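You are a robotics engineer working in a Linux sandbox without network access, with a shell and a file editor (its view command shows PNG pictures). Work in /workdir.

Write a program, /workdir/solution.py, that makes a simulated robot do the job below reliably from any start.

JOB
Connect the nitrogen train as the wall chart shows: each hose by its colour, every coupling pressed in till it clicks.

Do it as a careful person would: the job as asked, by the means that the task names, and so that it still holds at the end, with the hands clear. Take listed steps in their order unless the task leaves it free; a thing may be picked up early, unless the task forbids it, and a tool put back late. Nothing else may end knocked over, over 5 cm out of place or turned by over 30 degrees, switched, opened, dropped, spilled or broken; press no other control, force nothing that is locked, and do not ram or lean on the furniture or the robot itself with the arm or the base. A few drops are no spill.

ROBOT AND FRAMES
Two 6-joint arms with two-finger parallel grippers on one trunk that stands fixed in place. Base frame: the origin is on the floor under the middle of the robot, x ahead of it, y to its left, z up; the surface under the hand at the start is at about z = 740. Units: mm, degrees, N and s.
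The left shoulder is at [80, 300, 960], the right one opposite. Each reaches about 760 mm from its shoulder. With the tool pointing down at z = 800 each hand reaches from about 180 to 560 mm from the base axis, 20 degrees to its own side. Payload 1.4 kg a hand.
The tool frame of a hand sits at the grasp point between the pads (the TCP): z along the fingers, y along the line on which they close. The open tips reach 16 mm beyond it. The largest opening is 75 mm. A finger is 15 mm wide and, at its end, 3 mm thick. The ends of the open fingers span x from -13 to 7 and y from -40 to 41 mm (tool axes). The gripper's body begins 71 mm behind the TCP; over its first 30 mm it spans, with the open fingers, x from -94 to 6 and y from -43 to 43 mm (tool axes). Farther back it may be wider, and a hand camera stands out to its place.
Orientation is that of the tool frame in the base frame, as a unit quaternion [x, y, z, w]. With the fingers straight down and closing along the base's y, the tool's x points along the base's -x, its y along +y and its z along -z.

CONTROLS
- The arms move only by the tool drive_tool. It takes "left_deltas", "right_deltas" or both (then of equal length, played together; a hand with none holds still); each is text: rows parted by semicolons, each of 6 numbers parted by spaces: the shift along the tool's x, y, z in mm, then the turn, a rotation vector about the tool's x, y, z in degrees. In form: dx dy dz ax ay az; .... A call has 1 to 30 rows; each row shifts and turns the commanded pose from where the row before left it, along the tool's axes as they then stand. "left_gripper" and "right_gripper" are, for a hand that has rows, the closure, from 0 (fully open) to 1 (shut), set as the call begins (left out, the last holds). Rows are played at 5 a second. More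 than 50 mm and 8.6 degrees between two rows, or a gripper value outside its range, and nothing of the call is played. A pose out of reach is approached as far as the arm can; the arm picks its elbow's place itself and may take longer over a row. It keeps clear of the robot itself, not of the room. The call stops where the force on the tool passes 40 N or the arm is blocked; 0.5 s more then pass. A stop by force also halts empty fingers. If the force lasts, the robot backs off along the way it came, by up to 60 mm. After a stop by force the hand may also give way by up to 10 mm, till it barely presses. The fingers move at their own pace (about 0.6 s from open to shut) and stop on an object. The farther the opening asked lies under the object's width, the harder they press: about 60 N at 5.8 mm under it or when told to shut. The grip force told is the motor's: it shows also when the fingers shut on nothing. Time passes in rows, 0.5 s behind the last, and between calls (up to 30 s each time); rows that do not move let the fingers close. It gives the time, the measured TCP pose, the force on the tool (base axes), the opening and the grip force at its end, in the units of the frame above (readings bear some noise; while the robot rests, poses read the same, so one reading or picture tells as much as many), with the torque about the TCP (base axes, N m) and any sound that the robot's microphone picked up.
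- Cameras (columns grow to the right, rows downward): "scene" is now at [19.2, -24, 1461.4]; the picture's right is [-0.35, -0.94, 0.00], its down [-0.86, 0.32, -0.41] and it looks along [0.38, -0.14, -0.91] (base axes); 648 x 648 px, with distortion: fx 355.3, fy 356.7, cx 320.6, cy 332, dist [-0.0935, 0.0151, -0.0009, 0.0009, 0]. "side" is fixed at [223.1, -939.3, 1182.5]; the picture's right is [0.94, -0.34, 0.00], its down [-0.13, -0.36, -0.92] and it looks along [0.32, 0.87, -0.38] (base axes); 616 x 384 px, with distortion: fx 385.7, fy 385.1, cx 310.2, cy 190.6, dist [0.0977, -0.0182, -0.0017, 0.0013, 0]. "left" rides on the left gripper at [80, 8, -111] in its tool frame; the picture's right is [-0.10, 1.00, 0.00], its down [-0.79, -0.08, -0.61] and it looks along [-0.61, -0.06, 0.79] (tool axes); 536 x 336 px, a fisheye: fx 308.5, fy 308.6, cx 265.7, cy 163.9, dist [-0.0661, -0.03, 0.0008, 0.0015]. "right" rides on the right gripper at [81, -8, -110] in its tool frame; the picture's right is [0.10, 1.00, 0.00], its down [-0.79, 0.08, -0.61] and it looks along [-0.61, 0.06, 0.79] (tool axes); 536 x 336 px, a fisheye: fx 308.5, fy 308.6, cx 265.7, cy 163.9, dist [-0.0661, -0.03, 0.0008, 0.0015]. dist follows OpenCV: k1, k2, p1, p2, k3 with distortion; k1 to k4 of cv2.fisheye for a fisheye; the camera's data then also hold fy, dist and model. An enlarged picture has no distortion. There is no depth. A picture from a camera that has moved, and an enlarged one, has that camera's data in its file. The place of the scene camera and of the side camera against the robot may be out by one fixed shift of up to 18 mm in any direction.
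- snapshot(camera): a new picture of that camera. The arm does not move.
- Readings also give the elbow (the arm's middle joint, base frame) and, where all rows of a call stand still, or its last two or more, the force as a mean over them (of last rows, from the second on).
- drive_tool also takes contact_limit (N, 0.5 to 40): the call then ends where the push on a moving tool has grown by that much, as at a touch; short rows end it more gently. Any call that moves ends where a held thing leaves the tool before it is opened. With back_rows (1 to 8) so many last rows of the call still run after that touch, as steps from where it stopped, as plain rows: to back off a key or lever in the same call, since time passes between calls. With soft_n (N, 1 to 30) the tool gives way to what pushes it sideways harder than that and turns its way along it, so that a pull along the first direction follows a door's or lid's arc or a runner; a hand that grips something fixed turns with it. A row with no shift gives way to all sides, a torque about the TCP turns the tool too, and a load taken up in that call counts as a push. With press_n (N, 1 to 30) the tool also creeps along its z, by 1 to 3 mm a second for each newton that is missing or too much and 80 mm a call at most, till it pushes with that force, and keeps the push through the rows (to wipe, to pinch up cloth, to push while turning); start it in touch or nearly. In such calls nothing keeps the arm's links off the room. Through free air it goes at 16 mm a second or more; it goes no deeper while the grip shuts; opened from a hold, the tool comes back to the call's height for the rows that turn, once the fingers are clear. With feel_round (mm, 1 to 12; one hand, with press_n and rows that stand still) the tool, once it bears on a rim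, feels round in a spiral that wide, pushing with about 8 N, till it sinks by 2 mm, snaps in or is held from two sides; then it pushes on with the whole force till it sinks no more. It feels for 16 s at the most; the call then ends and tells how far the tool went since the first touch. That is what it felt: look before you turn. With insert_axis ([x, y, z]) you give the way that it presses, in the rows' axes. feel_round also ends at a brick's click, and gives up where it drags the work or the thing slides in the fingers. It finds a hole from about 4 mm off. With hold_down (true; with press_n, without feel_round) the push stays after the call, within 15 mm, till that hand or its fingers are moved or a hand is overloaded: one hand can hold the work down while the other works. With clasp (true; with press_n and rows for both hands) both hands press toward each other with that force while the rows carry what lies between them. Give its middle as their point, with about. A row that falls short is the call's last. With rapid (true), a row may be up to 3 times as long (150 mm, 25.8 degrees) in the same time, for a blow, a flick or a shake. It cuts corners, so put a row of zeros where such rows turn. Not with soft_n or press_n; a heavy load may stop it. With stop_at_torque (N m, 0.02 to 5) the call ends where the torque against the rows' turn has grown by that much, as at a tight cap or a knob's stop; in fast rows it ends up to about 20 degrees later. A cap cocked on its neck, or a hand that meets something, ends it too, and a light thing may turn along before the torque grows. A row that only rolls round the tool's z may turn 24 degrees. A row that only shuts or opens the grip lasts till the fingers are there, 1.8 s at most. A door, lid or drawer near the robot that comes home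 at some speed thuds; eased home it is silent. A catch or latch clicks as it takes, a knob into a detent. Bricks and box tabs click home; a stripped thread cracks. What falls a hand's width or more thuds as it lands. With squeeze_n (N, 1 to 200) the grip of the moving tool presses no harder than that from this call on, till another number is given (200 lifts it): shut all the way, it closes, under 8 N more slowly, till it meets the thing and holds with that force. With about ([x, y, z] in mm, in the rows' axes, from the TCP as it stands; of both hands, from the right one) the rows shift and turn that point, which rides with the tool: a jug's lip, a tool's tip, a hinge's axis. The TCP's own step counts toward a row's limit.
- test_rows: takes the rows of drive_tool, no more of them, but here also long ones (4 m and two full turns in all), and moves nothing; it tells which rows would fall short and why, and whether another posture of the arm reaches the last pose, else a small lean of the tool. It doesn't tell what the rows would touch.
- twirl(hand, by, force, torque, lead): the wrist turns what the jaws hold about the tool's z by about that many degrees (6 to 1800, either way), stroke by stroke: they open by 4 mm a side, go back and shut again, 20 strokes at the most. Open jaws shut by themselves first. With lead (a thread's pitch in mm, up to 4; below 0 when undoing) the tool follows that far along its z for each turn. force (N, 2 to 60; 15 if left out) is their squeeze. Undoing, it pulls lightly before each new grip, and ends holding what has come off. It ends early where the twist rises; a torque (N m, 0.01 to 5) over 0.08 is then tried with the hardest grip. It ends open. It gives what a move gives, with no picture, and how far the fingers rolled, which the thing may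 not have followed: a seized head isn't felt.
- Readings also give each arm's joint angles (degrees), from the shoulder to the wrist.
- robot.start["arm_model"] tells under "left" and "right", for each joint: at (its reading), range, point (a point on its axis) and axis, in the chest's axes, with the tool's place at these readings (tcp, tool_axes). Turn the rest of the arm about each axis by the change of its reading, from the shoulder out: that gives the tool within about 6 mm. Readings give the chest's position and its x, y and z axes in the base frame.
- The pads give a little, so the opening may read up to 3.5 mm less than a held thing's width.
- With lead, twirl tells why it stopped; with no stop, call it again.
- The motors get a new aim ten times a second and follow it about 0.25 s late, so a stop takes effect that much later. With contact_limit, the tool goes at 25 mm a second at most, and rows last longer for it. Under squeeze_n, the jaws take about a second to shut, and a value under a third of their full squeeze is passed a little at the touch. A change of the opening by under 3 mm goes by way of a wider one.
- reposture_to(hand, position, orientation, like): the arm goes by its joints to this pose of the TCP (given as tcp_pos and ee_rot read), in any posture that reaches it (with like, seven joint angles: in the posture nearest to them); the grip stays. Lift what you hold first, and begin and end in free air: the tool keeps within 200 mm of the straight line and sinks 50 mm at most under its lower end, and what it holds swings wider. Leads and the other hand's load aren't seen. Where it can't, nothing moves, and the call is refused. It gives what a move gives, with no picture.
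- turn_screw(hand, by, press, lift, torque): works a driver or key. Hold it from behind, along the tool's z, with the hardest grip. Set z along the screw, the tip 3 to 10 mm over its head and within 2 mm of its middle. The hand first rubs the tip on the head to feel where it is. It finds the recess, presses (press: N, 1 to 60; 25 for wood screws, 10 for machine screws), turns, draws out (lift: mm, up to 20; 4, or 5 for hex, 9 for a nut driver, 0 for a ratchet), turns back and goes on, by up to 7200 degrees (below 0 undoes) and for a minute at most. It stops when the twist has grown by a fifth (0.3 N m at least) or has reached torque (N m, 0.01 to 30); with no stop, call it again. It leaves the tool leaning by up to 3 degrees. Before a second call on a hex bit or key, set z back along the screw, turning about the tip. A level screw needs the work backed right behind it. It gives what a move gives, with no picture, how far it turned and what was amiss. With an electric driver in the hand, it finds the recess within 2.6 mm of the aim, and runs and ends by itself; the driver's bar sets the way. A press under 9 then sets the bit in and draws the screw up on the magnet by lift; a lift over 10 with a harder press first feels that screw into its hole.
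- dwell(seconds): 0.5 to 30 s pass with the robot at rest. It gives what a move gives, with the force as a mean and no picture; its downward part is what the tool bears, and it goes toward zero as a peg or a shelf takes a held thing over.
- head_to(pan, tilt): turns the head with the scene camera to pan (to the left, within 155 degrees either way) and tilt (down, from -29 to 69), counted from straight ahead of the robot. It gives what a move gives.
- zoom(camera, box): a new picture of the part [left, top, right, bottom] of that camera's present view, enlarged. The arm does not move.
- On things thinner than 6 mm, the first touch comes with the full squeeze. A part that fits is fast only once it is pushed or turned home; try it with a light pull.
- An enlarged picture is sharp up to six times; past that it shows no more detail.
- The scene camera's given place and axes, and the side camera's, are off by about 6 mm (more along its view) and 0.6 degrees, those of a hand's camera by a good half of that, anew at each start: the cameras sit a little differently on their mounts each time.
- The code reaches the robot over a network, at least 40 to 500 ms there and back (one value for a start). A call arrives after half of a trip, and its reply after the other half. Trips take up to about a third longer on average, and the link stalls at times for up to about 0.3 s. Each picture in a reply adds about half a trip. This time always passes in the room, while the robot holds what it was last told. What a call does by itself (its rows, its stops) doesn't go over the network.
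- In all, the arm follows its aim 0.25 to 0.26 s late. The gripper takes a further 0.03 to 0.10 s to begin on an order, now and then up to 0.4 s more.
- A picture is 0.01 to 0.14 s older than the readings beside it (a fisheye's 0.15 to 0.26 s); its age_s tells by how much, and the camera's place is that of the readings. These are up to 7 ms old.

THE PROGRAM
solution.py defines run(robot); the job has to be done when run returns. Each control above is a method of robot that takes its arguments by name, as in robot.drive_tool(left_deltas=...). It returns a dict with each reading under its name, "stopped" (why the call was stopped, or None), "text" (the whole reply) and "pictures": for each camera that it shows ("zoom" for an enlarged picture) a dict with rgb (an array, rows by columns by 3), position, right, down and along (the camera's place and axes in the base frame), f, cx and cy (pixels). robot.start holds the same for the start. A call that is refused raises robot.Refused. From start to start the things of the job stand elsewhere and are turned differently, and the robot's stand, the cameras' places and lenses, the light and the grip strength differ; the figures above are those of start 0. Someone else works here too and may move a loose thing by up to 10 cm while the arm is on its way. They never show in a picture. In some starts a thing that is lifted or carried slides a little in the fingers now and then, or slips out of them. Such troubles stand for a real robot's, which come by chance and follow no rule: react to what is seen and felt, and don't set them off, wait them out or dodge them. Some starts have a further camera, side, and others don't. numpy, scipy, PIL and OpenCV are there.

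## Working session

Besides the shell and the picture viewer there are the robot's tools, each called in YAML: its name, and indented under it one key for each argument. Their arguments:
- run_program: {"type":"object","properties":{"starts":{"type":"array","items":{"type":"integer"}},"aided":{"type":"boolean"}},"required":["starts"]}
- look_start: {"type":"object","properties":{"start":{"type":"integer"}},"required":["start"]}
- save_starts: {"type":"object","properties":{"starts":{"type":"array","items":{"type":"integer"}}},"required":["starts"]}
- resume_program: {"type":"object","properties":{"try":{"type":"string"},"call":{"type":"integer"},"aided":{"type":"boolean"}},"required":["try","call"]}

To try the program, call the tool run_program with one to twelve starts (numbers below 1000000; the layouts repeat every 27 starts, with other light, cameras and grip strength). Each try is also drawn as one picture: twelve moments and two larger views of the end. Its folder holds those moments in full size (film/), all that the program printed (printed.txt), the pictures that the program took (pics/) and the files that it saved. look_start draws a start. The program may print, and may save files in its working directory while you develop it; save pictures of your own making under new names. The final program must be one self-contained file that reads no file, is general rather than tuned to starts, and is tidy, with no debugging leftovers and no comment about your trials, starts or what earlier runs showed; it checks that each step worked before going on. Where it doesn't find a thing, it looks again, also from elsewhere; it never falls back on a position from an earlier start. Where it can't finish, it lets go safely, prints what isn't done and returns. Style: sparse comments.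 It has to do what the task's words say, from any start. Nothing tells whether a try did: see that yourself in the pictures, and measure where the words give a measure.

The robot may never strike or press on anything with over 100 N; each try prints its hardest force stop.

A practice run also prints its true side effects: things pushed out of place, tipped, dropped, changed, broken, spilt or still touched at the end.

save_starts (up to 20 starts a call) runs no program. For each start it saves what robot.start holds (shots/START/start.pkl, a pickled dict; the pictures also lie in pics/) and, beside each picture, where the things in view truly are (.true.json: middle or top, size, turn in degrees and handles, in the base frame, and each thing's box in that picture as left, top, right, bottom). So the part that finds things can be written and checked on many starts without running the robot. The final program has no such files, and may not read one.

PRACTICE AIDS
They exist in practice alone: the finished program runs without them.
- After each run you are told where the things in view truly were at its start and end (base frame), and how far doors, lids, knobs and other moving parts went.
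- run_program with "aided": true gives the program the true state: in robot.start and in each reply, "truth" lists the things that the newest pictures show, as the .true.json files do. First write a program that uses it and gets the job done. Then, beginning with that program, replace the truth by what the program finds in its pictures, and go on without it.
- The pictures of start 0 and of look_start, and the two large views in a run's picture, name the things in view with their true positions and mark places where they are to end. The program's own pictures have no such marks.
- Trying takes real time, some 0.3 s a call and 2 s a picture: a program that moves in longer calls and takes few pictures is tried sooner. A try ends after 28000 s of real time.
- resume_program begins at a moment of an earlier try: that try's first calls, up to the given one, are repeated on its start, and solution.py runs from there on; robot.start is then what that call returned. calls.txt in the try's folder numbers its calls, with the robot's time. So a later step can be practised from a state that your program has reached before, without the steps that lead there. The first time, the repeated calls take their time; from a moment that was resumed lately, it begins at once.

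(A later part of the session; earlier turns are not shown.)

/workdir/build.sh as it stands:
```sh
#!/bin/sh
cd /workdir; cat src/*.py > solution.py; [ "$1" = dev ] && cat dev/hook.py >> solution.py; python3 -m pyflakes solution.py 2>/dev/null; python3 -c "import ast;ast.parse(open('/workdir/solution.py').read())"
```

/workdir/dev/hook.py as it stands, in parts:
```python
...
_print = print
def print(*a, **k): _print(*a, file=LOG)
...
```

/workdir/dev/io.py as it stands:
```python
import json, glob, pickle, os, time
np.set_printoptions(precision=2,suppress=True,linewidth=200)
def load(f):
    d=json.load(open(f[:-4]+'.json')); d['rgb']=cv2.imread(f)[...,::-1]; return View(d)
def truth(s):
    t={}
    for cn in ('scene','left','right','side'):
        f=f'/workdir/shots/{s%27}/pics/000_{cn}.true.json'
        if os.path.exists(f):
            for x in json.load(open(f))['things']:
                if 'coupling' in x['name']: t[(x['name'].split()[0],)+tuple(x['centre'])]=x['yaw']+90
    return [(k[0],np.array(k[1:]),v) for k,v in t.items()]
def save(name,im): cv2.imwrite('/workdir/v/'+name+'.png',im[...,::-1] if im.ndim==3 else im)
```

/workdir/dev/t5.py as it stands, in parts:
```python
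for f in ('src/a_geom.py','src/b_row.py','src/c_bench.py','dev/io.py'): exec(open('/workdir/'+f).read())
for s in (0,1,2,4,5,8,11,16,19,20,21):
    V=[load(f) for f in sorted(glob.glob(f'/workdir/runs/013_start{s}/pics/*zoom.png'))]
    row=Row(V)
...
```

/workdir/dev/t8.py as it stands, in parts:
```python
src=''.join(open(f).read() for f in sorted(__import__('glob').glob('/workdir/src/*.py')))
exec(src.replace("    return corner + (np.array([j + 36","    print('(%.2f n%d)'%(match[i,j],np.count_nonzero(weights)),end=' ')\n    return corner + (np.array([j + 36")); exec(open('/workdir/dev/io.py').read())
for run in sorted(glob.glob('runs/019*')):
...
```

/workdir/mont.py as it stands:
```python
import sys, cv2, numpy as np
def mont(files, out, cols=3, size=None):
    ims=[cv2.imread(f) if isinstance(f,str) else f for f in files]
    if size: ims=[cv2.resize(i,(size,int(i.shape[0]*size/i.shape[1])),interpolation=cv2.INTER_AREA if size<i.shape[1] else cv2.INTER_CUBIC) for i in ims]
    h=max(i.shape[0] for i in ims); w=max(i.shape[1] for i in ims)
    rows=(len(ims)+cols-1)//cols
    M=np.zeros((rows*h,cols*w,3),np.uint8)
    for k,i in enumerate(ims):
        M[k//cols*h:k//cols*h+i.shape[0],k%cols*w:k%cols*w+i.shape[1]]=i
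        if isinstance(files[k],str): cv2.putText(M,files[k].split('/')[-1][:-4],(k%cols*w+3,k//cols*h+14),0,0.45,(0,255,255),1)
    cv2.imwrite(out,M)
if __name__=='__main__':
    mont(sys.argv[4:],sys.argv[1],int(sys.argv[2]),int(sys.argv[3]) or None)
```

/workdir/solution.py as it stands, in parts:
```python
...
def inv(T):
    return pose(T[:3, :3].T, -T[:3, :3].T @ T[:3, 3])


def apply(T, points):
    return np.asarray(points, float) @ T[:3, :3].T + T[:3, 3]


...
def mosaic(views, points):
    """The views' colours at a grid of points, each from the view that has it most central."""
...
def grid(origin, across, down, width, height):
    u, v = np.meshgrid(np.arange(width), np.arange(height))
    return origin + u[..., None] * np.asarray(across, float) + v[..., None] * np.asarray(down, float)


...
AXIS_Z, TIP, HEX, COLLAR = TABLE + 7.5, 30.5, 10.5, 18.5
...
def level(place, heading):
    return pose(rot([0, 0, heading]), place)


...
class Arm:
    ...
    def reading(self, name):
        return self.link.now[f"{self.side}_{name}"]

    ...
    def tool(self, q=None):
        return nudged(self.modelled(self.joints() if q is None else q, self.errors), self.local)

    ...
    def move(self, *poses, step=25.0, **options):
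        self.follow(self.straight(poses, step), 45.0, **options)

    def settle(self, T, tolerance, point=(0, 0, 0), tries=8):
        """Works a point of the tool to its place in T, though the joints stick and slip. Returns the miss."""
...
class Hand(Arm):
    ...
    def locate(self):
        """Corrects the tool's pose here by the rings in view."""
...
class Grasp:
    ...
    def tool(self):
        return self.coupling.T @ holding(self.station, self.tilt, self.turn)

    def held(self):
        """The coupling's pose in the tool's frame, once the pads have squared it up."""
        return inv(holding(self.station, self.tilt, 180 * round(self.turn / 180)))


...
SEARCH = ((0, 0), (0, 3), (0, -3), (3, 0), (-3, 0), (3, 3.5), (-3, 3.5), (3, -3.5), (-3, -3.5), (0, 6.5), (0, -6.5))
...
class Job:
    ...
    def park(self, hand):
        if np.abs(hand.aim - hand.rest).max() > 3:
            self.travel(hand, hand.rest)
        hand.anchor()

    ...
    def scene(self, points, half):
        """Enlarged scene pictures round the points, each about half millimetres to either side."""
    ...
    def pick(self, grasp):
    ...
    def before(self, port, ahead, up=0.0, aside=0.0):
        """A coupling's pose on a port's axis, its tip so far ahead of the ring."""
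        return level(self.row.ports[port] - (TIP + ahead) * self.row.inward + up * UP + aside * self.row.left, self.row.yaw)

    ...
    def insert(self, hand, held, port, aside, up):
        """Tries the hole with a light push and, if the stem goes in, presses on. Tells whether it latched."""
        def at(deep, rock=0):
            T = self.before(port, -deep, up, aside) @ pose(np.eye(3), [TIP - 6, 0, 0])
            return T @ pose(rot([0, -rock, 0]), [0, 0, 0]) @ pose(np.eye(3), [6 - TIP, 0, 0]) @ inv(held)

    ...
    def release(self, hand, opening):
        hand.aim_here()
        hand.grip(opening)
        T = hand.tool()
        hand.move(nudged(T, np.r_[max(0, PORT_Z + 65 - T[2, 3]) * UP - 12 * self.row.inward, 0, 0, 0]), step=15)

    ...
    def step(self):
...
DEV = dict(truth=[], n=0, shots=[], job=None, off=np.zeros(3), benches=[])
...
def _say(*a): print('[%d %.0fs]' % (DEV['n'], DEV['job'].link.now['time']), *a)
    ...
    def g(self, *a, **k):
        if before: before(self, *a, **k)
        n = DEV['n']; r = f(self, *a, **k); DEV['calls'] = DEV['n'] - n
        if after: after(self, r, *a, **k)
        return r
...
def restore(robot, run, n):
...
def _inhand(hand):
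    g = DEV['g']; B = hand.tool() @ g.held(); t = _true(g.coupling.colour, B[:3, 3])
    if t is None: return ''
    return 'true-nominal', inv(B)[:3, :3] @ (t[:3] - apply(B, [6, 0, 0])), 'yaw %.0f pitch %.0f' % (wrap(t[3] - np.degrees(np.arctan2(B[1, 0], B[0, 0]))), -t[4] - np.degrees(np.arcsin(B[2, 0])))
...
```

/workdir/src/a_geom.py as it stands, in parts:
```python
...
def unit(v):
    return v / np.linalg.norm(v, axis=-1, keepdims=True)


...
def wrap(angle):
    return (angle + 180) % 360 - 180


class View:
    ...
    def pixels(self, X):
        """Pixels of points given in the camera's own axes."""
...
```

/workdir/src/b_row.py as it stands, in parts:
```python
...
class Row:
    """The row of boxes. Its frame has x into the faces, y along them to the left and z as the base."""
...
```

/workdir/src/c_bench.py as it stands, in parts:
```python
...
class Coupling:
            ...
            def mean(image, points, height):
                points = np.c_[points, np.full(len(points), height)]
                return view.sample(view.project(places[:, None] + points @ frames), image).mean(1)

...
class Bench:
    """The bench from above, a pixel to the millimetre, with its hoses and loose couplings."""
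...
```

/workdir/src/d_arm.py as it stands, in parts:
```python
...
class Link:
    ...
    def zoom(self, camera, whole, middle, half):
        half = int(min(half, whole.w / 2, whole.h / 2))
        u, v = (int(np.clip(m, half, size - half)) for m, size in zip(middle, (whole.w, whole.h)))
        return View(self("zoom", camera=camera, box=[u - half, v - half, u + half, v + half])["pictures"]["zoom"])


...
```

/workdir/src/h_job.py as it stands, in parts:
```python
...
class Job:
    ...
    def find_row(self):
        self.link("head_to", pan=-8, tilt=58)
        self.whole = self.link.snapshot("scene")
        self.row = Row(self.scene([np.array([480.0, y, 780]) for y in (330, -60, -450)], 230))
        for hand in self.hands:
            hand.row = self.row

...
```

```bash
cd /workdir; cat > dev/t11.py <<'EOF'
for f in ('src/a_geom.py','src/b_row.py','src/c_bench.py','dev/io.py'): exec(open('/workdir/'+f).read())
ims=[]
for s in (0,1,2,4,5,8,11,16,19,20,21):
    V=[load(f) for f in sorted(glob.glob(f'/workdir/runs/013_start{s}/pics/*zoom.png'))]
    row=Row(V)
    for v in V: v.T[2,3]+=row.eye_lift
    B=Bench(V,row); im=B.image[:300,60:-60].copy()
    for i,p in enumerate(row.ports):
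        u,v=(B.pixels(p[:2])-[60,0]).astype(int); cv2.circle(im,(int(u),4),5,(255,0,255),-1); cv2.putText(im,str(i),(int(u)+6,14),0,0.5,(255,0,255),1)
    cv2.putText(im,'%d face %.0f y0 %.0f'%(s,row.T[0,3],row.ports[0,1]),(5,290),0,0.6,(255,255,0),2)
    ims.append(im)
save('a',np.vstack([np.hstack(ims[i:i+2]) for i in (0,2,4)]))
save('b',np.vstack([np.hstack((ims+[ims[0]*0])[i:i+2]) for i in (6,8,10)]))
EOF
python3 dev/t11.py
```

```text
(no output)
```

View /workdir/v/a.png

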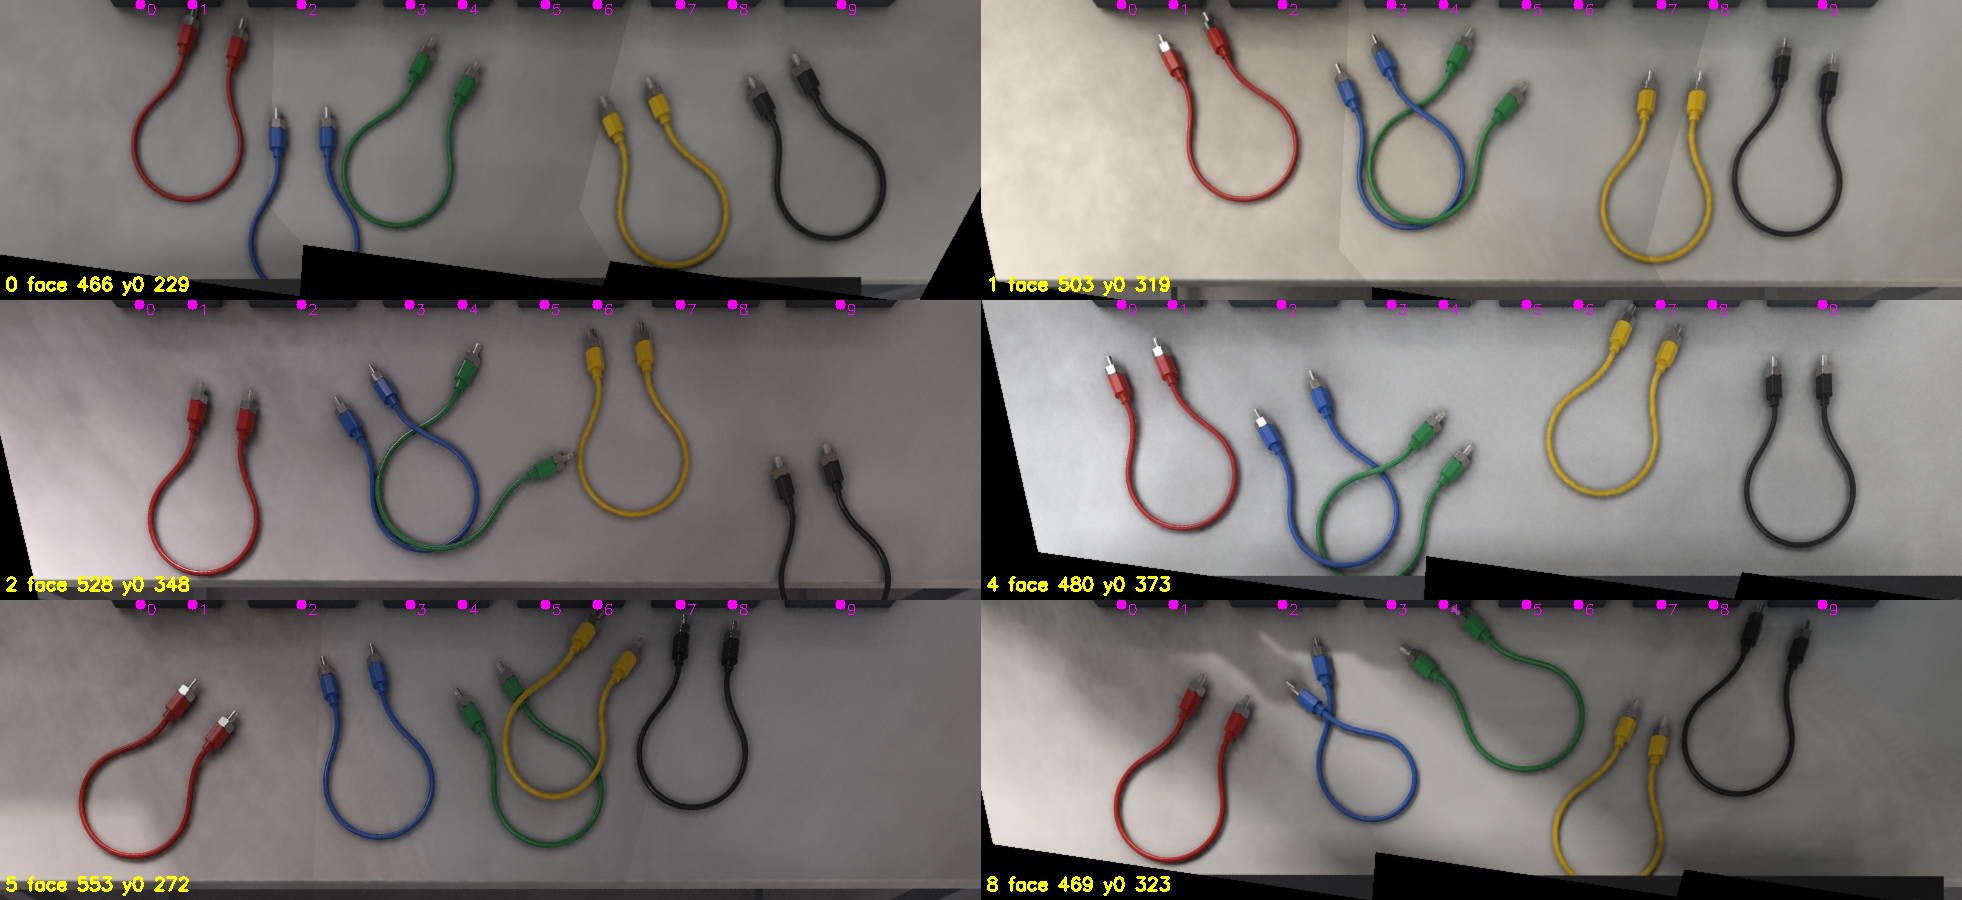

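View /workdir/v/b.png

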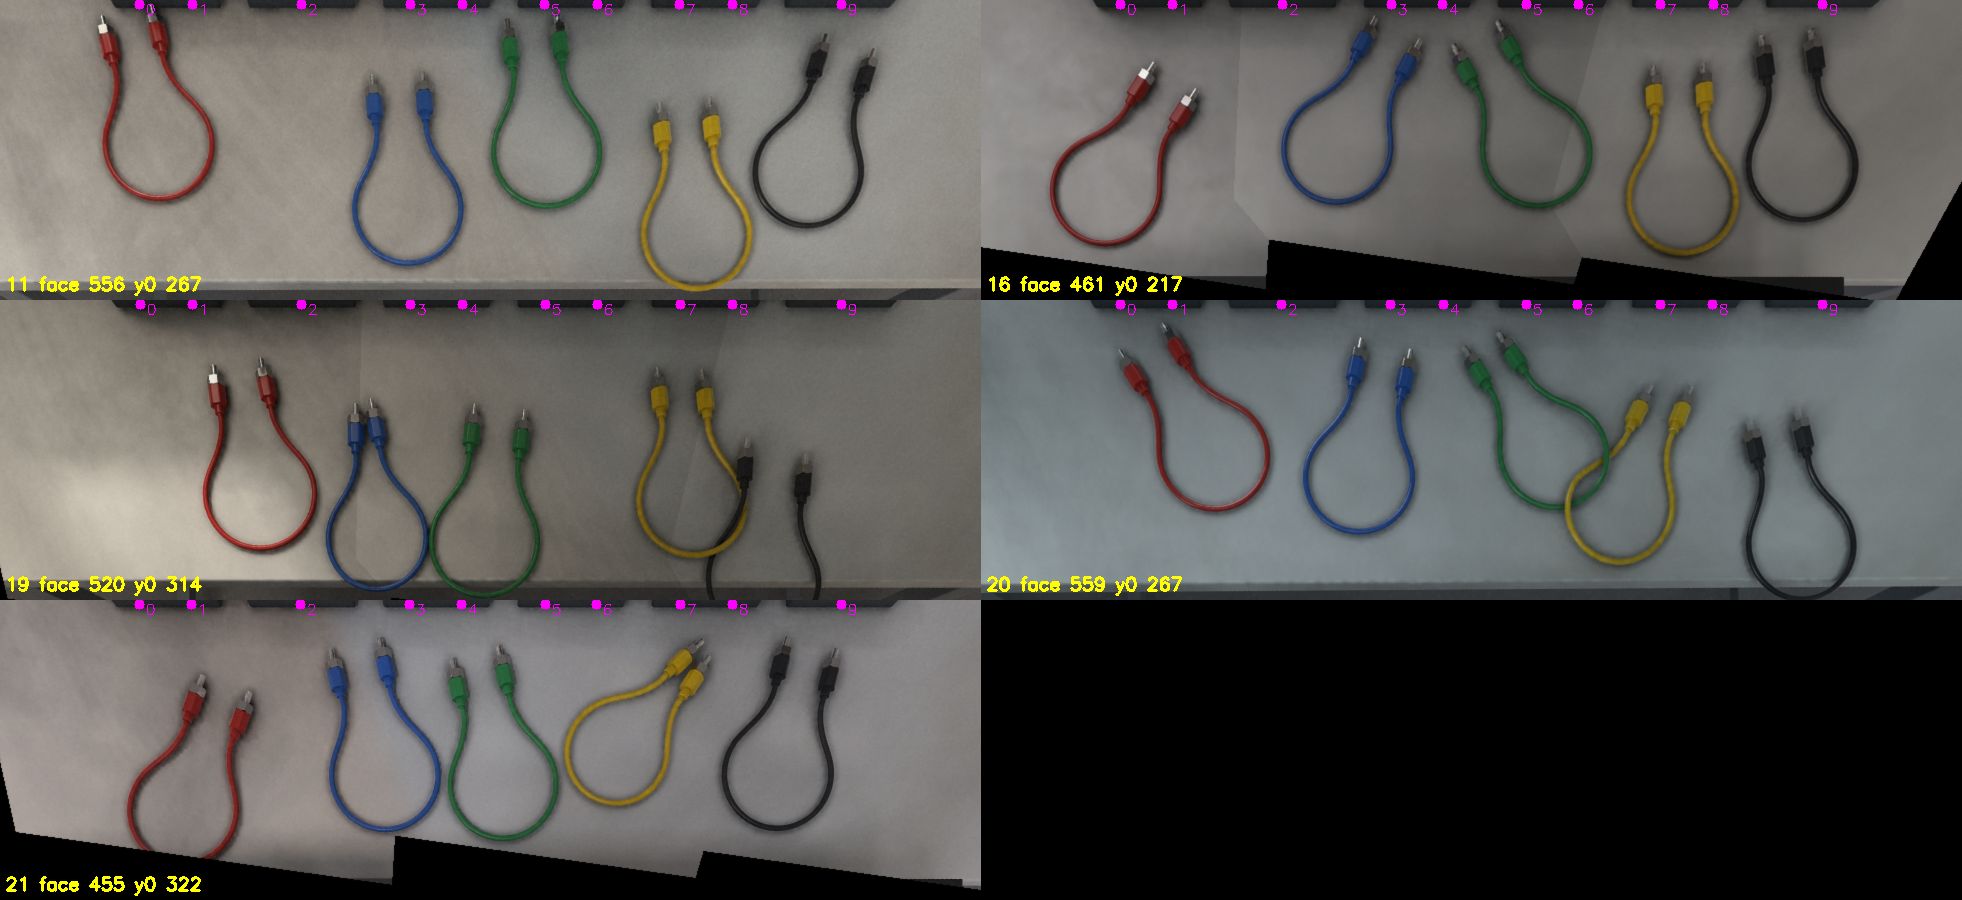

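```bash
cd /workdir; ls runs/020_start0 | head -30; sed -n '385,392p;420,426p;770,776p;789,796p' runs/020_start0/calls.txt | cut -c1-150; cat dev/x2.py; cat last.sh show.sh
```

```text
bench01.jpg
bench02.jpg
bench03.jpg
bench04.jpg
bench05.jpg
bench06.jpg
bench07.jpg
bench08.jpg
bench09.jpg
bench10.jpg
bench11.jpg
bench12.jpg
bench13.jpg
bench14.jpg
calls.txt
film
film.png
log.txt
pics
printed.txt
shots.pkl
solution.py
states.pkl
385 329.7 s zoom
386 330.0 s zoom
387 330.2 s zoom
388 331.1 s test_rows
389 331.2 s test_rows
390 331.4 s test_rows
391 331.6 s test_rows
392 331.8 s test_rows
420 336.9 s test_rows
421 337.1 s test_rows
422 337.3 s test_rows
423 337.6 s test_rows
424 344.3 s drive_tool
425 344.4 s snapshot
426 344.9 s zoom
770 666.0 s drive_tool
771 666.2 s zoom
772 666.4 s zoom
773 666.7 s zoom
774 667.4 s test_rows
775 667.6 s test_rows
776 667.8 s test_rows
789 670.1 s test_rows
790 670.2 s test_rows
791 670.4 s test_rows
792 670.6 s test_rows
793 676.7 s drive_tool
794 676.9 s snapshot
795 677.2 s zoom
796 678.6 s drive_tool
def run(robot):
    job = restore(robot, '017_start0', 44); g = DEV['g']; hand = g.hand; port = 4; held = g.held(); row = job.row
    def st(tag):
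        B = hand.tool() @ held; t = _true('yellow', B[:3, 3])
        _say(tag, 'tip', t[:3] - row.ports[port] + [24.5, 0, 0], t[3:], 'own', apply(B, [TIP, 0, 0]) - row.ports[port], 'dq', hand.aim - hand.joints(), 'F', hand.reading('force'))
    def aim(T, F):
        q = hand.solve(T, hand.joints(), 0)
        return q + np.degrees(np.degrees(hand.jacobian(q)[:3].T @ (F * row.inward)) / 1000 / STIFFNESS)
    def sync():
        q = hand.joints(); T = hand.chain(q)
        r = job.link('reposture_to', hand=hand.side, position=list(map(float, T[:3, 3])), orientation=list(map(float, Rotation.from_matrix(T[:3, :3]).as_quat())))
        hand.aim = q; st('sync')
    st('start')
    # against the face, up and down in one call
    T = job.before(port, -1) @ inv(held)
    hand.move(T, step=3); st('touch')
    for F, step in ((15, 8), (18, 12), (22, 12)):
        try: hand.play([aim(T, F), aim(T, F), aim(T, 0)], step); st('ramp %d' % F)
        except Trouble as e:
            print(e); st('stopped')
            hand.move(job.before(port, 20) @ inv(held), step=8); st('back'); sync(); hand.move(T, step=3); st('touch')
    hand.move(job.before(port, 20) @ inv(held), step=8); st('back'); sync()
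ls -d /workdir/runs/* | tail -1
d=$(sh /workdir/last.sh); python3 /workdir/mont.py /workdir/v/a.png ${1:-3} ${2:-0} $(ls $d/pics/*.png | grep -v /000_)
```

```bash
cd /workdir; cat > x.sh <<'EOF'
#!/bin/sh
cd /workdir; ./build.sh dev; cat dev/xlib.py dev/$1.py >> solution.py
EOF
chmod +x x.sh
cat > dev/xlib.py <<'EOF'

def pic(job, tag, y, half=200):
    v = job.scene([apply(job.row.T, [-100, y, AXIS_Z])], half)[0]
    DEV['k'] = DEV.get('k', 0) + 1
    im = mosaic([v], grid(apply(job.row.T, [20, y + 210, 770]), -job.row.left, -job.row.inward, 420, 280))[0].copy()
    cv2.putText(im, tag, (4, 272), 0, 0.55, (255, 255, 0), 1); cv2.imwrite('x%02d.png' % DEV['k'], im[..., ::-1])
def show(hand, tag): _say(tag, 'load', hand.load, 'F', hand.reading('force'), *_inhand(hand))
EOF
cat > dev/x3.py <<'EOF'
def run(robot):
    job = restore(robot, '020_start0', 792); g = DEV['g']; hand = g.hand; port = 0; held = g.held(); row = job.row; y = -100
    pic(job, 'start', y)
    job.pick(g); pic(job, 'picked', y)
    here = hand.tool() @ held; at = apply(inv(row.T), here[:3, 3])
    def go(tag, ahead, yy, z, turn):
        hand.move(level(apply(row.T, [-ahead, yy, z]), row.yaw + turn) @ inv(held), step=12); show(hand, tag); pic(job, tag, y)
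    go('lift', -at[0] - 10, at[1], 795, 30)
    go('yaw', 75, at[1] + 30, 809, 60)
    go('over', 75, -30, 809, 65)
    go('past', 75, 40, 805, 65)
    go('far', 75, 80, 800, 65)
    go('back', 70, 20, 795, 30)
    go('port', 58, 0, 785, 0)
    hand.settle(job.before(port, 26, -7) @ inv(held), [5, 2.5, 3], apply(held, [TIP, 0, 0]), tries=4); hand.locate()
    any(job.insert(hand, held, port, aside, up) for aside, up in SEARCH)
    job.plugged[port] = 'blue'; job.release(hand, 30); job.park(hand); pic(job, 'end', y)
    job.step(); job.park(hand); pic(job, 'end2', y)
EOF
./x.sh x3
```

```text
(no output)
```

resume_program:
  try: "020_start0"
  call: 792
  aided: true

```text
start 0: the program ran to its end; ended at 787 s after 89 calls; force stops 0; side effects: none; picture: runs/021_start0/film.png
truly, at the start (base frame, mm): blue hose middle [230.0, 51.0, 743.0]; blue coupling middle [332.0, 77.0, 747.0], turned -90.0 degrees; blue coupling middle [332.0, 27.0, 747.0], turned -89.0 degrees; red hose middle [329.0, 166.0, 743.0]; red coupling middle [434.0, 165.0, 747.0], turned -105.0 degrees; red coupling middle [421.0, 116.0, 747.0], turned -105.0 degrees; yellow hose middle [261.0, -318.0, 743.0]; yellow coupling middle [346.0, -256.0, 747.0], turned -68.0 degrees; yellow coupling middle [364.0, -303.0, 747.0], turned -68.0 degrees; green hose middle [301.0, -46.0, 743.0]; green coupling middle [404.0, -68.0, 747.0], turned -116.0 degrees; green coupling middle [381.0, -113.0, 747.0], turned -116.0 degrees; black hose middle [287.0, -476.0, 743.0]; black coupling middle [366.0, -407.0, 747.0], turned -63.0 degrees; black coupling middle [389.0, -452.0, 747.0], turned -62.0 degrees
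truly, at the end (base frame, mm): blue hose middle [357.0, 109.0, 767.0]; blue coupling middle [448.0, 213.0, 782.0], turned -89.0 degrees; blue coupling middle [448.0, 52.0, 781.0], turned -90.0 degrees; red hose middle [357.0, 62.0, 771.0]; red coupling middle [448.0, 161.0, 782.0], turned -88.0 degrees; red coupling middle [448.0, -56.0, 782.0], turned -92.0 degrees; yellow hose middle [362.0, -233.0, 766.0]; yellow coupling middle [447.0, -110.0, 782.0], turned -87.0 degrees; yellow coupling middle [445.0, -326.0, 781.0], turned -90.0 degrees; green hose middle [358.0, -261.0, 761.0]; green coupling middle [448.0, -191.0, 781.0], turned -91.0 degrees; green coupling middle [448.0, -378.0, 783.0], turned -92.0 degrees; black hose middle [365.0, -374.0, 765.0]; black coupling middle [448.0, -244.0, 782.0], turned -88.0 degrees; black coupling middle [448.0, -487.0, 782.0], turned -92.0 degrees; funnel middle [-60.0, 690.0, 962.0], turned -160.0 degrees
```

```bash
cd /workdir; d=$(sh last.sh); cut -c1-200 $d/log.txt; cat mont.py; python3 mont.py v/a.png 4 0 $d/x*.png
```

```text
[796 677s]    seen 0.91 [ 1.  -0.5  0. ] -3.0000000000000004 err before [ 0.1 -0.9 -0.5 -4.  -0. ] after [-0.9 -0.1 -0.5 -1.  -0. ]
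[802 687s]    grip 15.1 F [-0.9, 2.7, 3.2] true-nominal [-0.5  1.1 -0.7] yaw 1 pitch 0
[804 689s] lift load [ 0.4  0.6 -0.2  0.   0.1  0.5] F [-1.4, 2.6, -0.6] true-nominal [-1.2  2.  -0.5] yaw 1 pitch -0
[806 691s] yaw load [ 0.2  0.6 -0.4  0.  -0.4  0.5] F [-4.3, 4.7, -0.5] true-nominal [-2.7  0.3  0.3] yaw 0 pitch -1
[808 693s] over load [ 0.2  0.3 -0.4  0.  -0.4  0.4] F [2.6, -3.1, -0.7] true-nominal [-2.   1.1 -0.8] yaw 0 pitch 0
[810 695s] past load [ 0.2  0.1 -0.1  0.   0.6  0.4] F [3.2, -3.6, -0.8] true-nominal [-2.3  1.9 -1.1] yaw 0 pitch 3
[812 697s] far load [ 0.2  0.1 -0.1  0.   0.6  0.4] F [2.1, -2.7, -0.8] true-nominal [-2.5  1.8 -0.3] yaw 0 pitch -0
[814 699s] back load [ 0.2  0.1 -0.1 -0.  -0.6 -0.3] F [2.7, -1.2, -0.2] true-nominal [-0.1  3.1 -0.8] yaw 0 pitch -2
[816 701s] port load [ 0.2  0.1 -0.1 -0.  -0.6 -0.3] F [-0.5, 0.2, -0.7] true-nominal [-1.6  1.6 -0.3] yaw 1 pitch -1
[821 705s]    settle 0 [-0.7  0.1  0.8] load [ 0.1  0.3 -0.  -0.1 -0.4 -0.3] true-nominal [-0.6 -0.8  1.2] yaw 0 pitch -1
[825 713s]   ! snap None []
[825 713s]    INSERT 0 (0, 0) True [-0.2  0.3] 3N:3.1/2 12N:9.6/8 21N:12.8/13
[832 721s] SURVEY 2 blu(29,45,0|0.95)
[832 721s] PLUG left blue y45 st-3 tilt44 turn0 open32 clutter0 cost-1 sweep 10 2
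[835 728s]    seen 0.98 [-3.  0.  0.] 0.0 err before [-2.8  0.3 -0.5  1.  -0. ] after [ 0.2  0.3 -0.5  1.  -0. ]
[844 739s]    settle 3 [-1.2  1.4  0.7] load [ 0.3  0.7 -0.6  0.4 -0.2  0.4]
[845 740s]    grip 15.1 F [-2.0, 1.4, 1.4] true-nominal [-1.4  1.3 -0.8] yaw -1 pitch 0
[849 745s]    settle 1 [ 0.3  0.3 -0.7] load [ 0.2  0.7  0.   0.1 -0.3 -0.1] true-nominal [-2.3 -1.1 -0.4] yaw -1 pitch -7
[854 751s]    INSERT 2 (0, 0) False [ 3.5 -3. ] 3N:2.7/-1 12N:3.8/0 0N:1.5/-1
[861 757s]    settle 6 [-3.1  0.9  0.5] load [ 0.4  0.2  0.   0.4 -0.2  0.5] true-nominal [-0.9  0.8 -0.8] yaw -1 pitch -7
[866 764s]    INSERT 2 (0, 3) False [0.1 1.1] 3N:3.0/0 12N:4.1/0 0N:2.0/0
[873 770s]    settle 6 [-2.  -0.   0.8] load [ 0.4  0.2  0.   0.1 -0.1  0.4] true-nominal [-1.   0.5 -0. ] yaw -0 pitch -7
[877 778s]   ! snap None []
[877 778s]    INSERT 2 (0, -3) True [-0.5  2.7] 3N:2.7/0 12N:10.1/6 21N:13.5/12
import sys, cv2, numpy as np
def mont(files, out, cols=3, size=None):
    ims=[cv2.imread(f) if isinstance(f,str) else f for f in files]
    if size: ims=[cv2.resize(i,(size,int(i.shape[0]*size/i.shape[1])),interpolation=cv2.INTER_AREA if size<i.shape[1] else cv2.INTER_CUBIC) for i in ims]
    h=max(i.shape[0] for i in ims); w=max(i.shape[1] for i in ims)
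    rows=(len(ims)+cols-1)//cols
    M=np.zeros((rows*h,cols*w,3),np.uint8)
    for k,i in enumerate(ims):
        M[k//cols*h:k//cols*h+i.shape[0],k%cols*w:k%cols*w+i.shape[1]]=i
        if isinstance(files[k],str): cv2.putText(M,files[k].split('/')[-1][:-4],(k%cols*w+3,k//cols*h+14),0,0.45,(0,255,255),1)
    cv2.imwrite(out,M)
if __name__=='__main__':
    mont(sys.argv[4:],sys.argv[1],int(sys.argv[2]),int(sys.argv[3]) or None)
```

View /workdir/v/a.png

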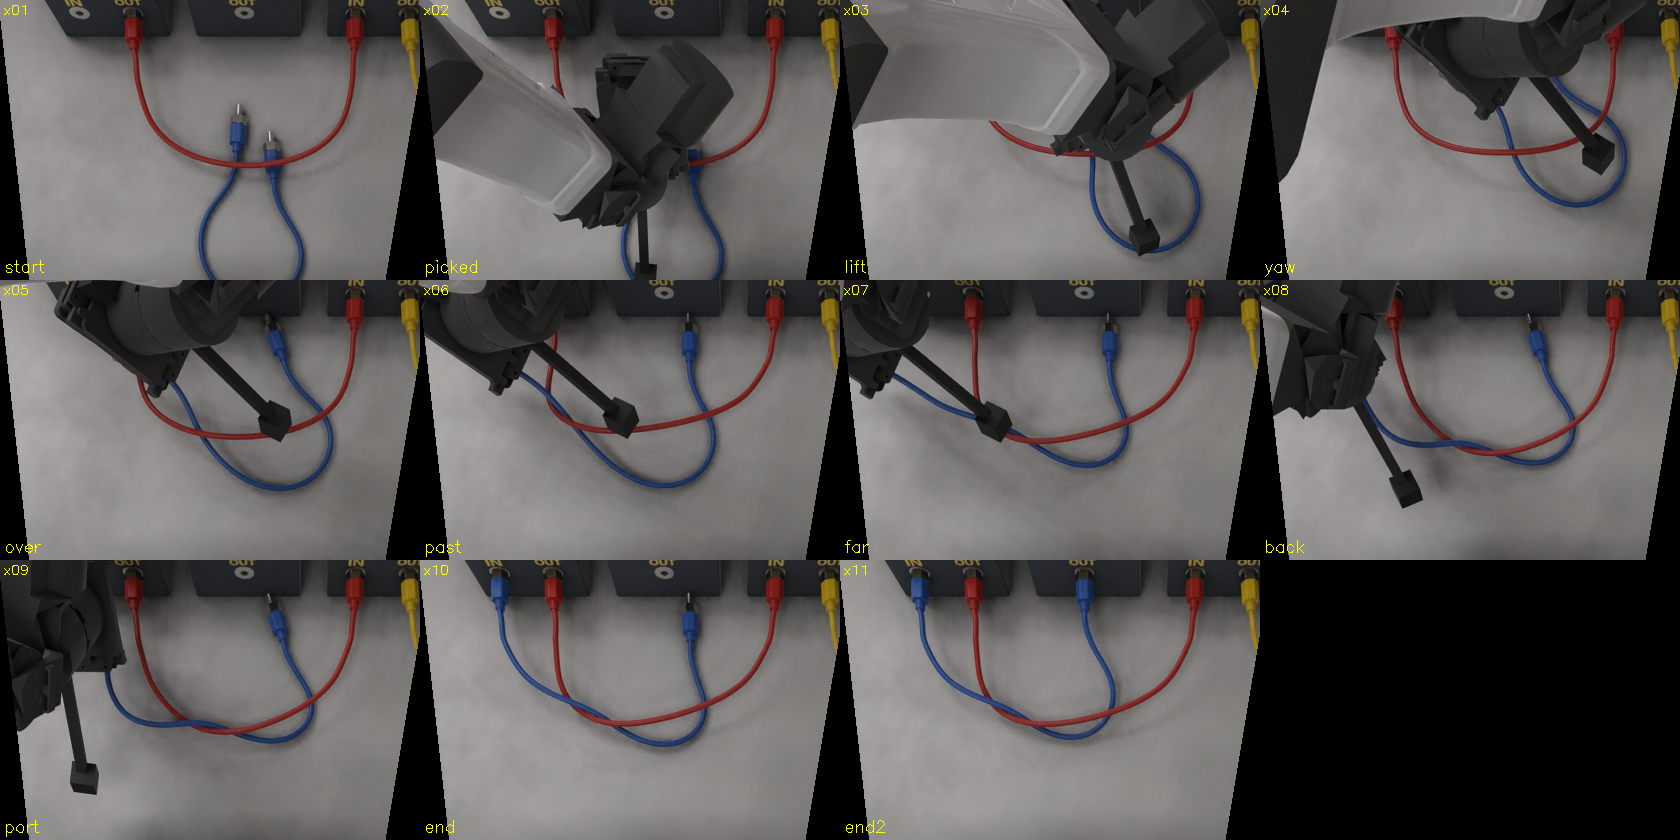

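```bash
cd /workdir
ls runs/013_start5/pics; python3 mont.py v/a.png 4 480 $(for s in 0 1 2 4 5 8 11 16 19 20 21 6; do ls runs/013_start$s/pics/*scene.png | tail -1; done); nproc
```

```text
000_left.json
000_left.png
000_right.json
000_right.png
000_scene.json
000_scene.png
000_side.json
000_side.png
003_scene.json
003_scene.png
004_zoom.json
004_zoom.png
005_zoom.json
005_zoom.png
006_zoom.json
006_zoom.png
2
```

View /workdir/v/a.png

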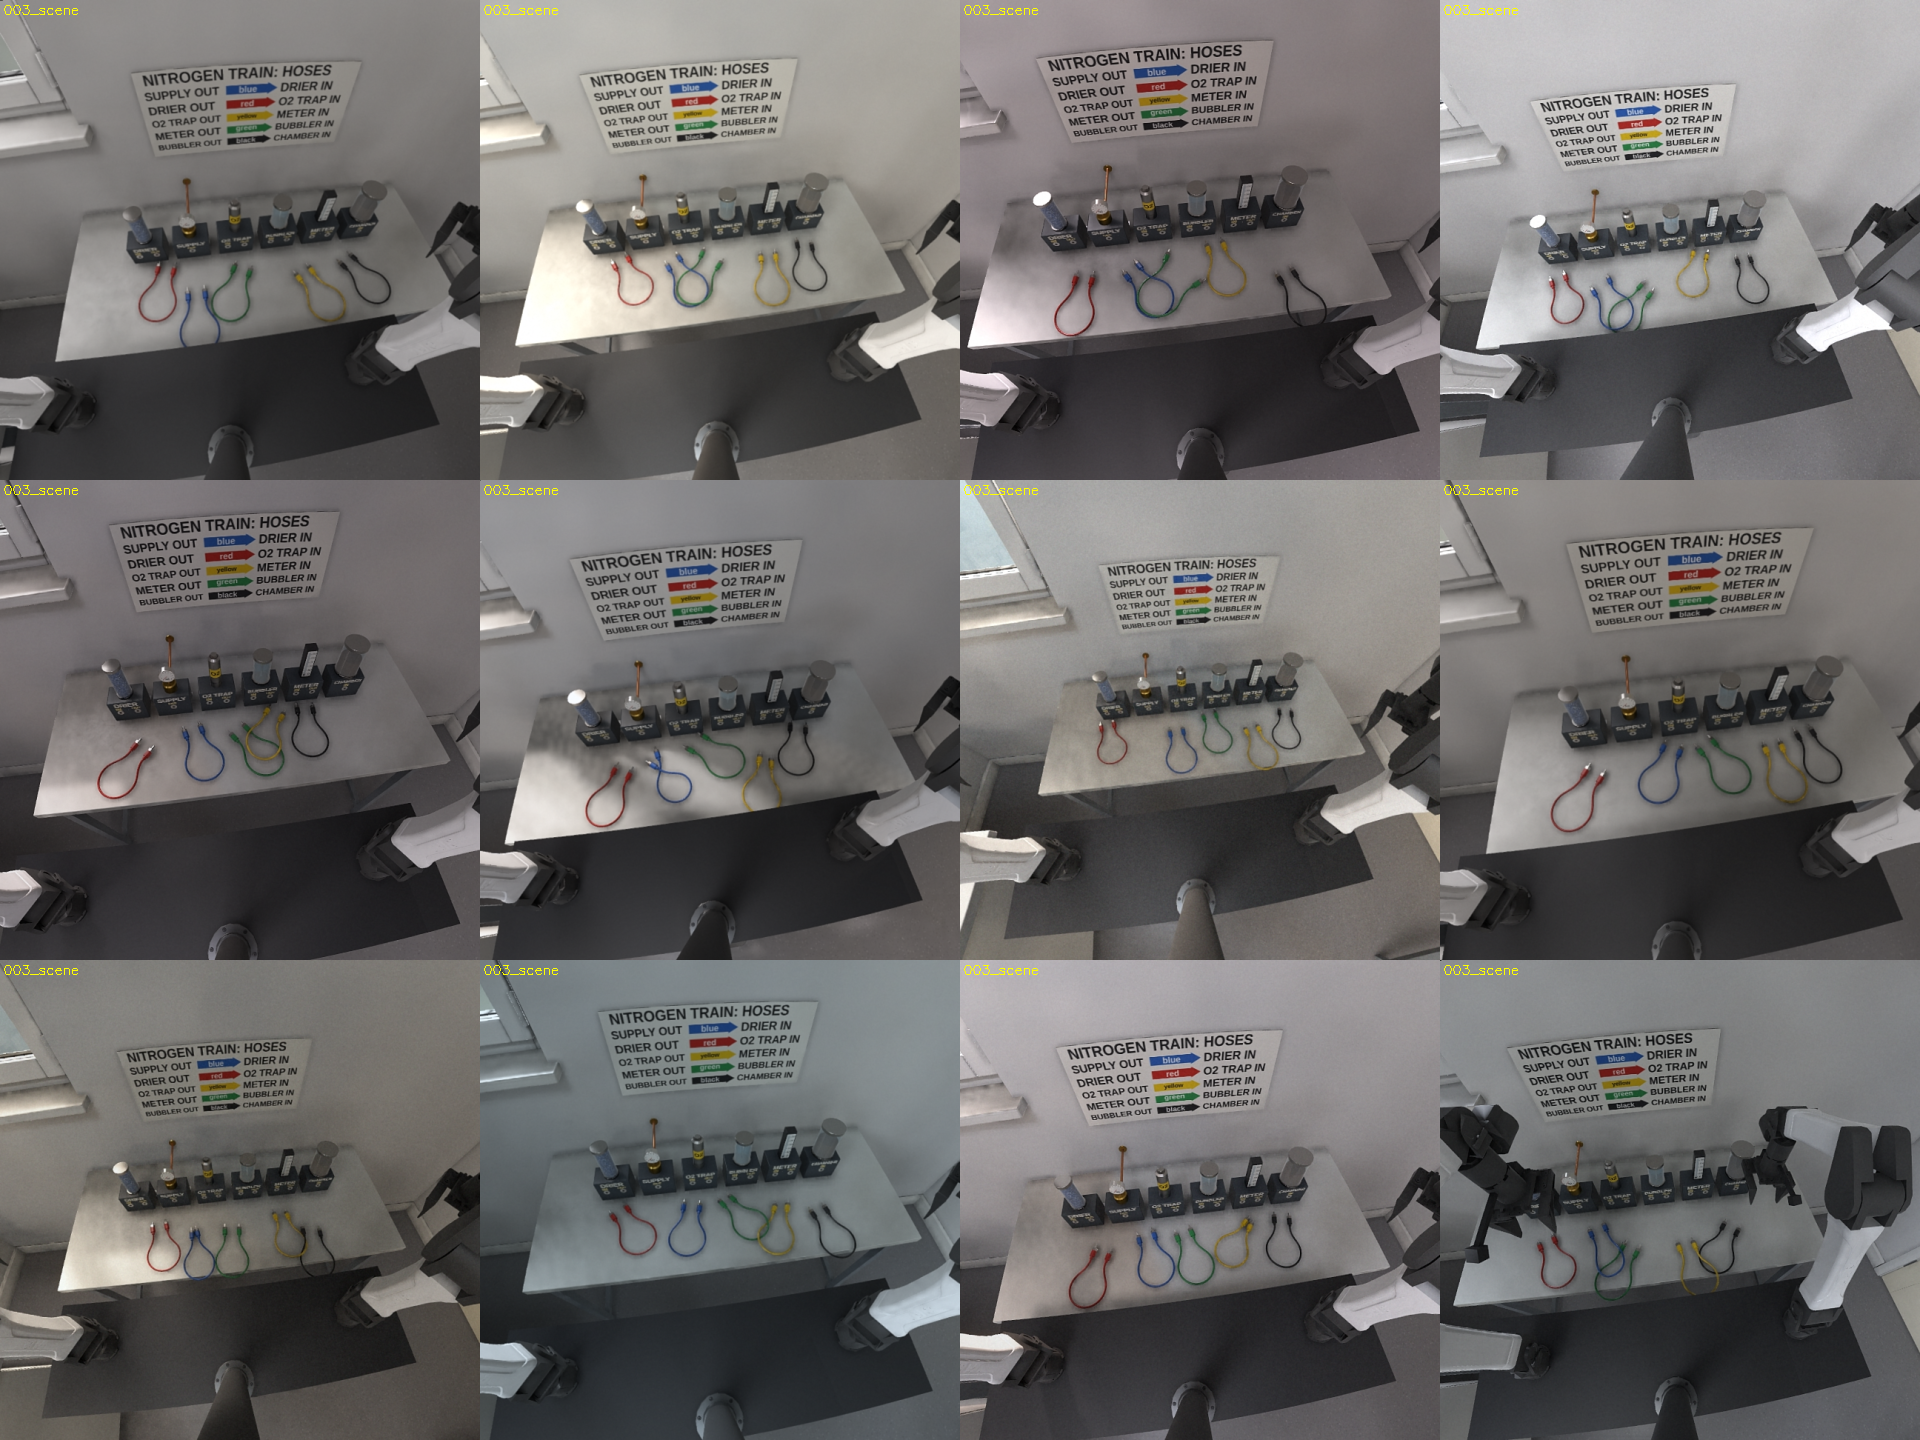

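```bash
cd /workdir; cat > dev/t12.py <<'EOF'
for f in ('src/a_geom.py','dev/io.py'): exec(open('/workdir/'+f).read())
for s in range(27):
    H={}
    for cn in ('scene','left','right','side'):
        f=f'/workdir/shots/{s}/pics/000_{cn}.true.json'
        if os.path.exists(f):
            for x in json.load(open(f))['things']:
                if 'hose' in x['name']: H[x['name'].split()[0]]=np.array(x['centre'][:2])
    tr=truth(s); L={}
    for c,m in H.items():
        e=[p[:2] for k,p,h in tr if k==c]
        L[c]=m+unit(m-np.mean(e,0))*25 if e else m
    print(s,len(H),len(tr),[(a[:3],b[:3],int(np.linalg.norm(L[a]-L[b]))) for a,b in combinations(L,2) if np.linalg.norm(L[a]-L[b])<112], 'minx',int(min(p[0] for k,p,h in tr)),'maxhead',int(max(abs(wrap(h)) for k,p,h in tr)))
EOF
python3 dev/t12.py
```

```text
0 5 10 [] minx 332 maxhead 28
1 5 10 [('blu', 'gre', 9)] minx 412 maxhead 39
2 5 10 [('blu', 'gre', 17)] minx 334 maxhead 63
3 5 10 [('blu', 'red', 73)] minx 366 maxhead 30
4 5 10 [('blu', 'gre', 17)] minx 300 maxhead 41
5 5 10 [('yel', 'gre', 50)] minx 433 maxhead 39
6 5 10 [('blu', 'gre', 70), ('yel', 'bla', 80)] minx 338 maxhead 37
7 5 10 [('blu', 'gre', 111), ('yel', 'bla', 10)] minx 306 maxhead 37
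8 5 10 [] minx 324 maxhead 52
9 5 10 [] minx 322 maxhead 30
10 5 10 [('yel', 'gre', 57)] minx 304 maxhead 35
11 5 10 [] minx 437 maxhead 17
12 5 10 [('yel', 'bla', 49)] minx 331 maxhead 31
13 5 10 [('yel', 'gre', 82)] minx 378 maxhead 30
14 5 10 [('blu', 'red', 36)] minx 323 maxhead 44
15 5 10 [] minx 385 maxhead 40
16 5 10 [] minx 354 maxhead 32
17 5 10 [('yel', 'gre', 32)] minx 322 maxhead 56
18 5 10 [('blu', 'gre', 93), ('yel', 'bla', 97)] minx 335 maxhead 30
19 5 10 [('blu', 'gre', 103), ('yel', 'bla', 104)] minx 336 maxhead 12
20 5 10 [('yel', 'gre', 78)] minx 420 maxhead 34
21 5 10 [('yel', 'gre', 108)] minx 349 maxhead 47
22 5 10 [('blu', 'red', 105), ('yel', 'gre', 95), ('yel', 'bla', 74)] minx 393 maxhead 35
23 5 10 [('yel', 'gre', 17)] minx 350 maxhead 24
24 5 10 [('yel', 'bla', 102)] minx 352 maxhead 33
25 5 10 [('blu', 'red', 23), ('yel', 'bla', 85)] minx 368 maxhead 38
26 5 10 [('yel', 'gre', 14)] minx 329 maxhead 35
```

```bash
cd /workdir; cat > dev/x4.py <<'EOF'
def run(robot):
    job = DEV['job'] = Job(robot); t = time.time()
    for hand in job.hands: job.park(hand)
    job.find_row(); row = job.row
    job.scene([apply(row.T, [190, row.y.mean(), 1030])], 380)
    span = np.linspace(row.y[0] - 40, row.y[-1] + 40, 3)
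    job.scene([apply(row.T, [-120, y, AXIS_Z]) for y in span], 215)
    _print(time.strftime('%H:%M:%S', time.gmtime(t)), round(time.time() - t))
EOF
./x.sh x4
```

```text
(no output)
```

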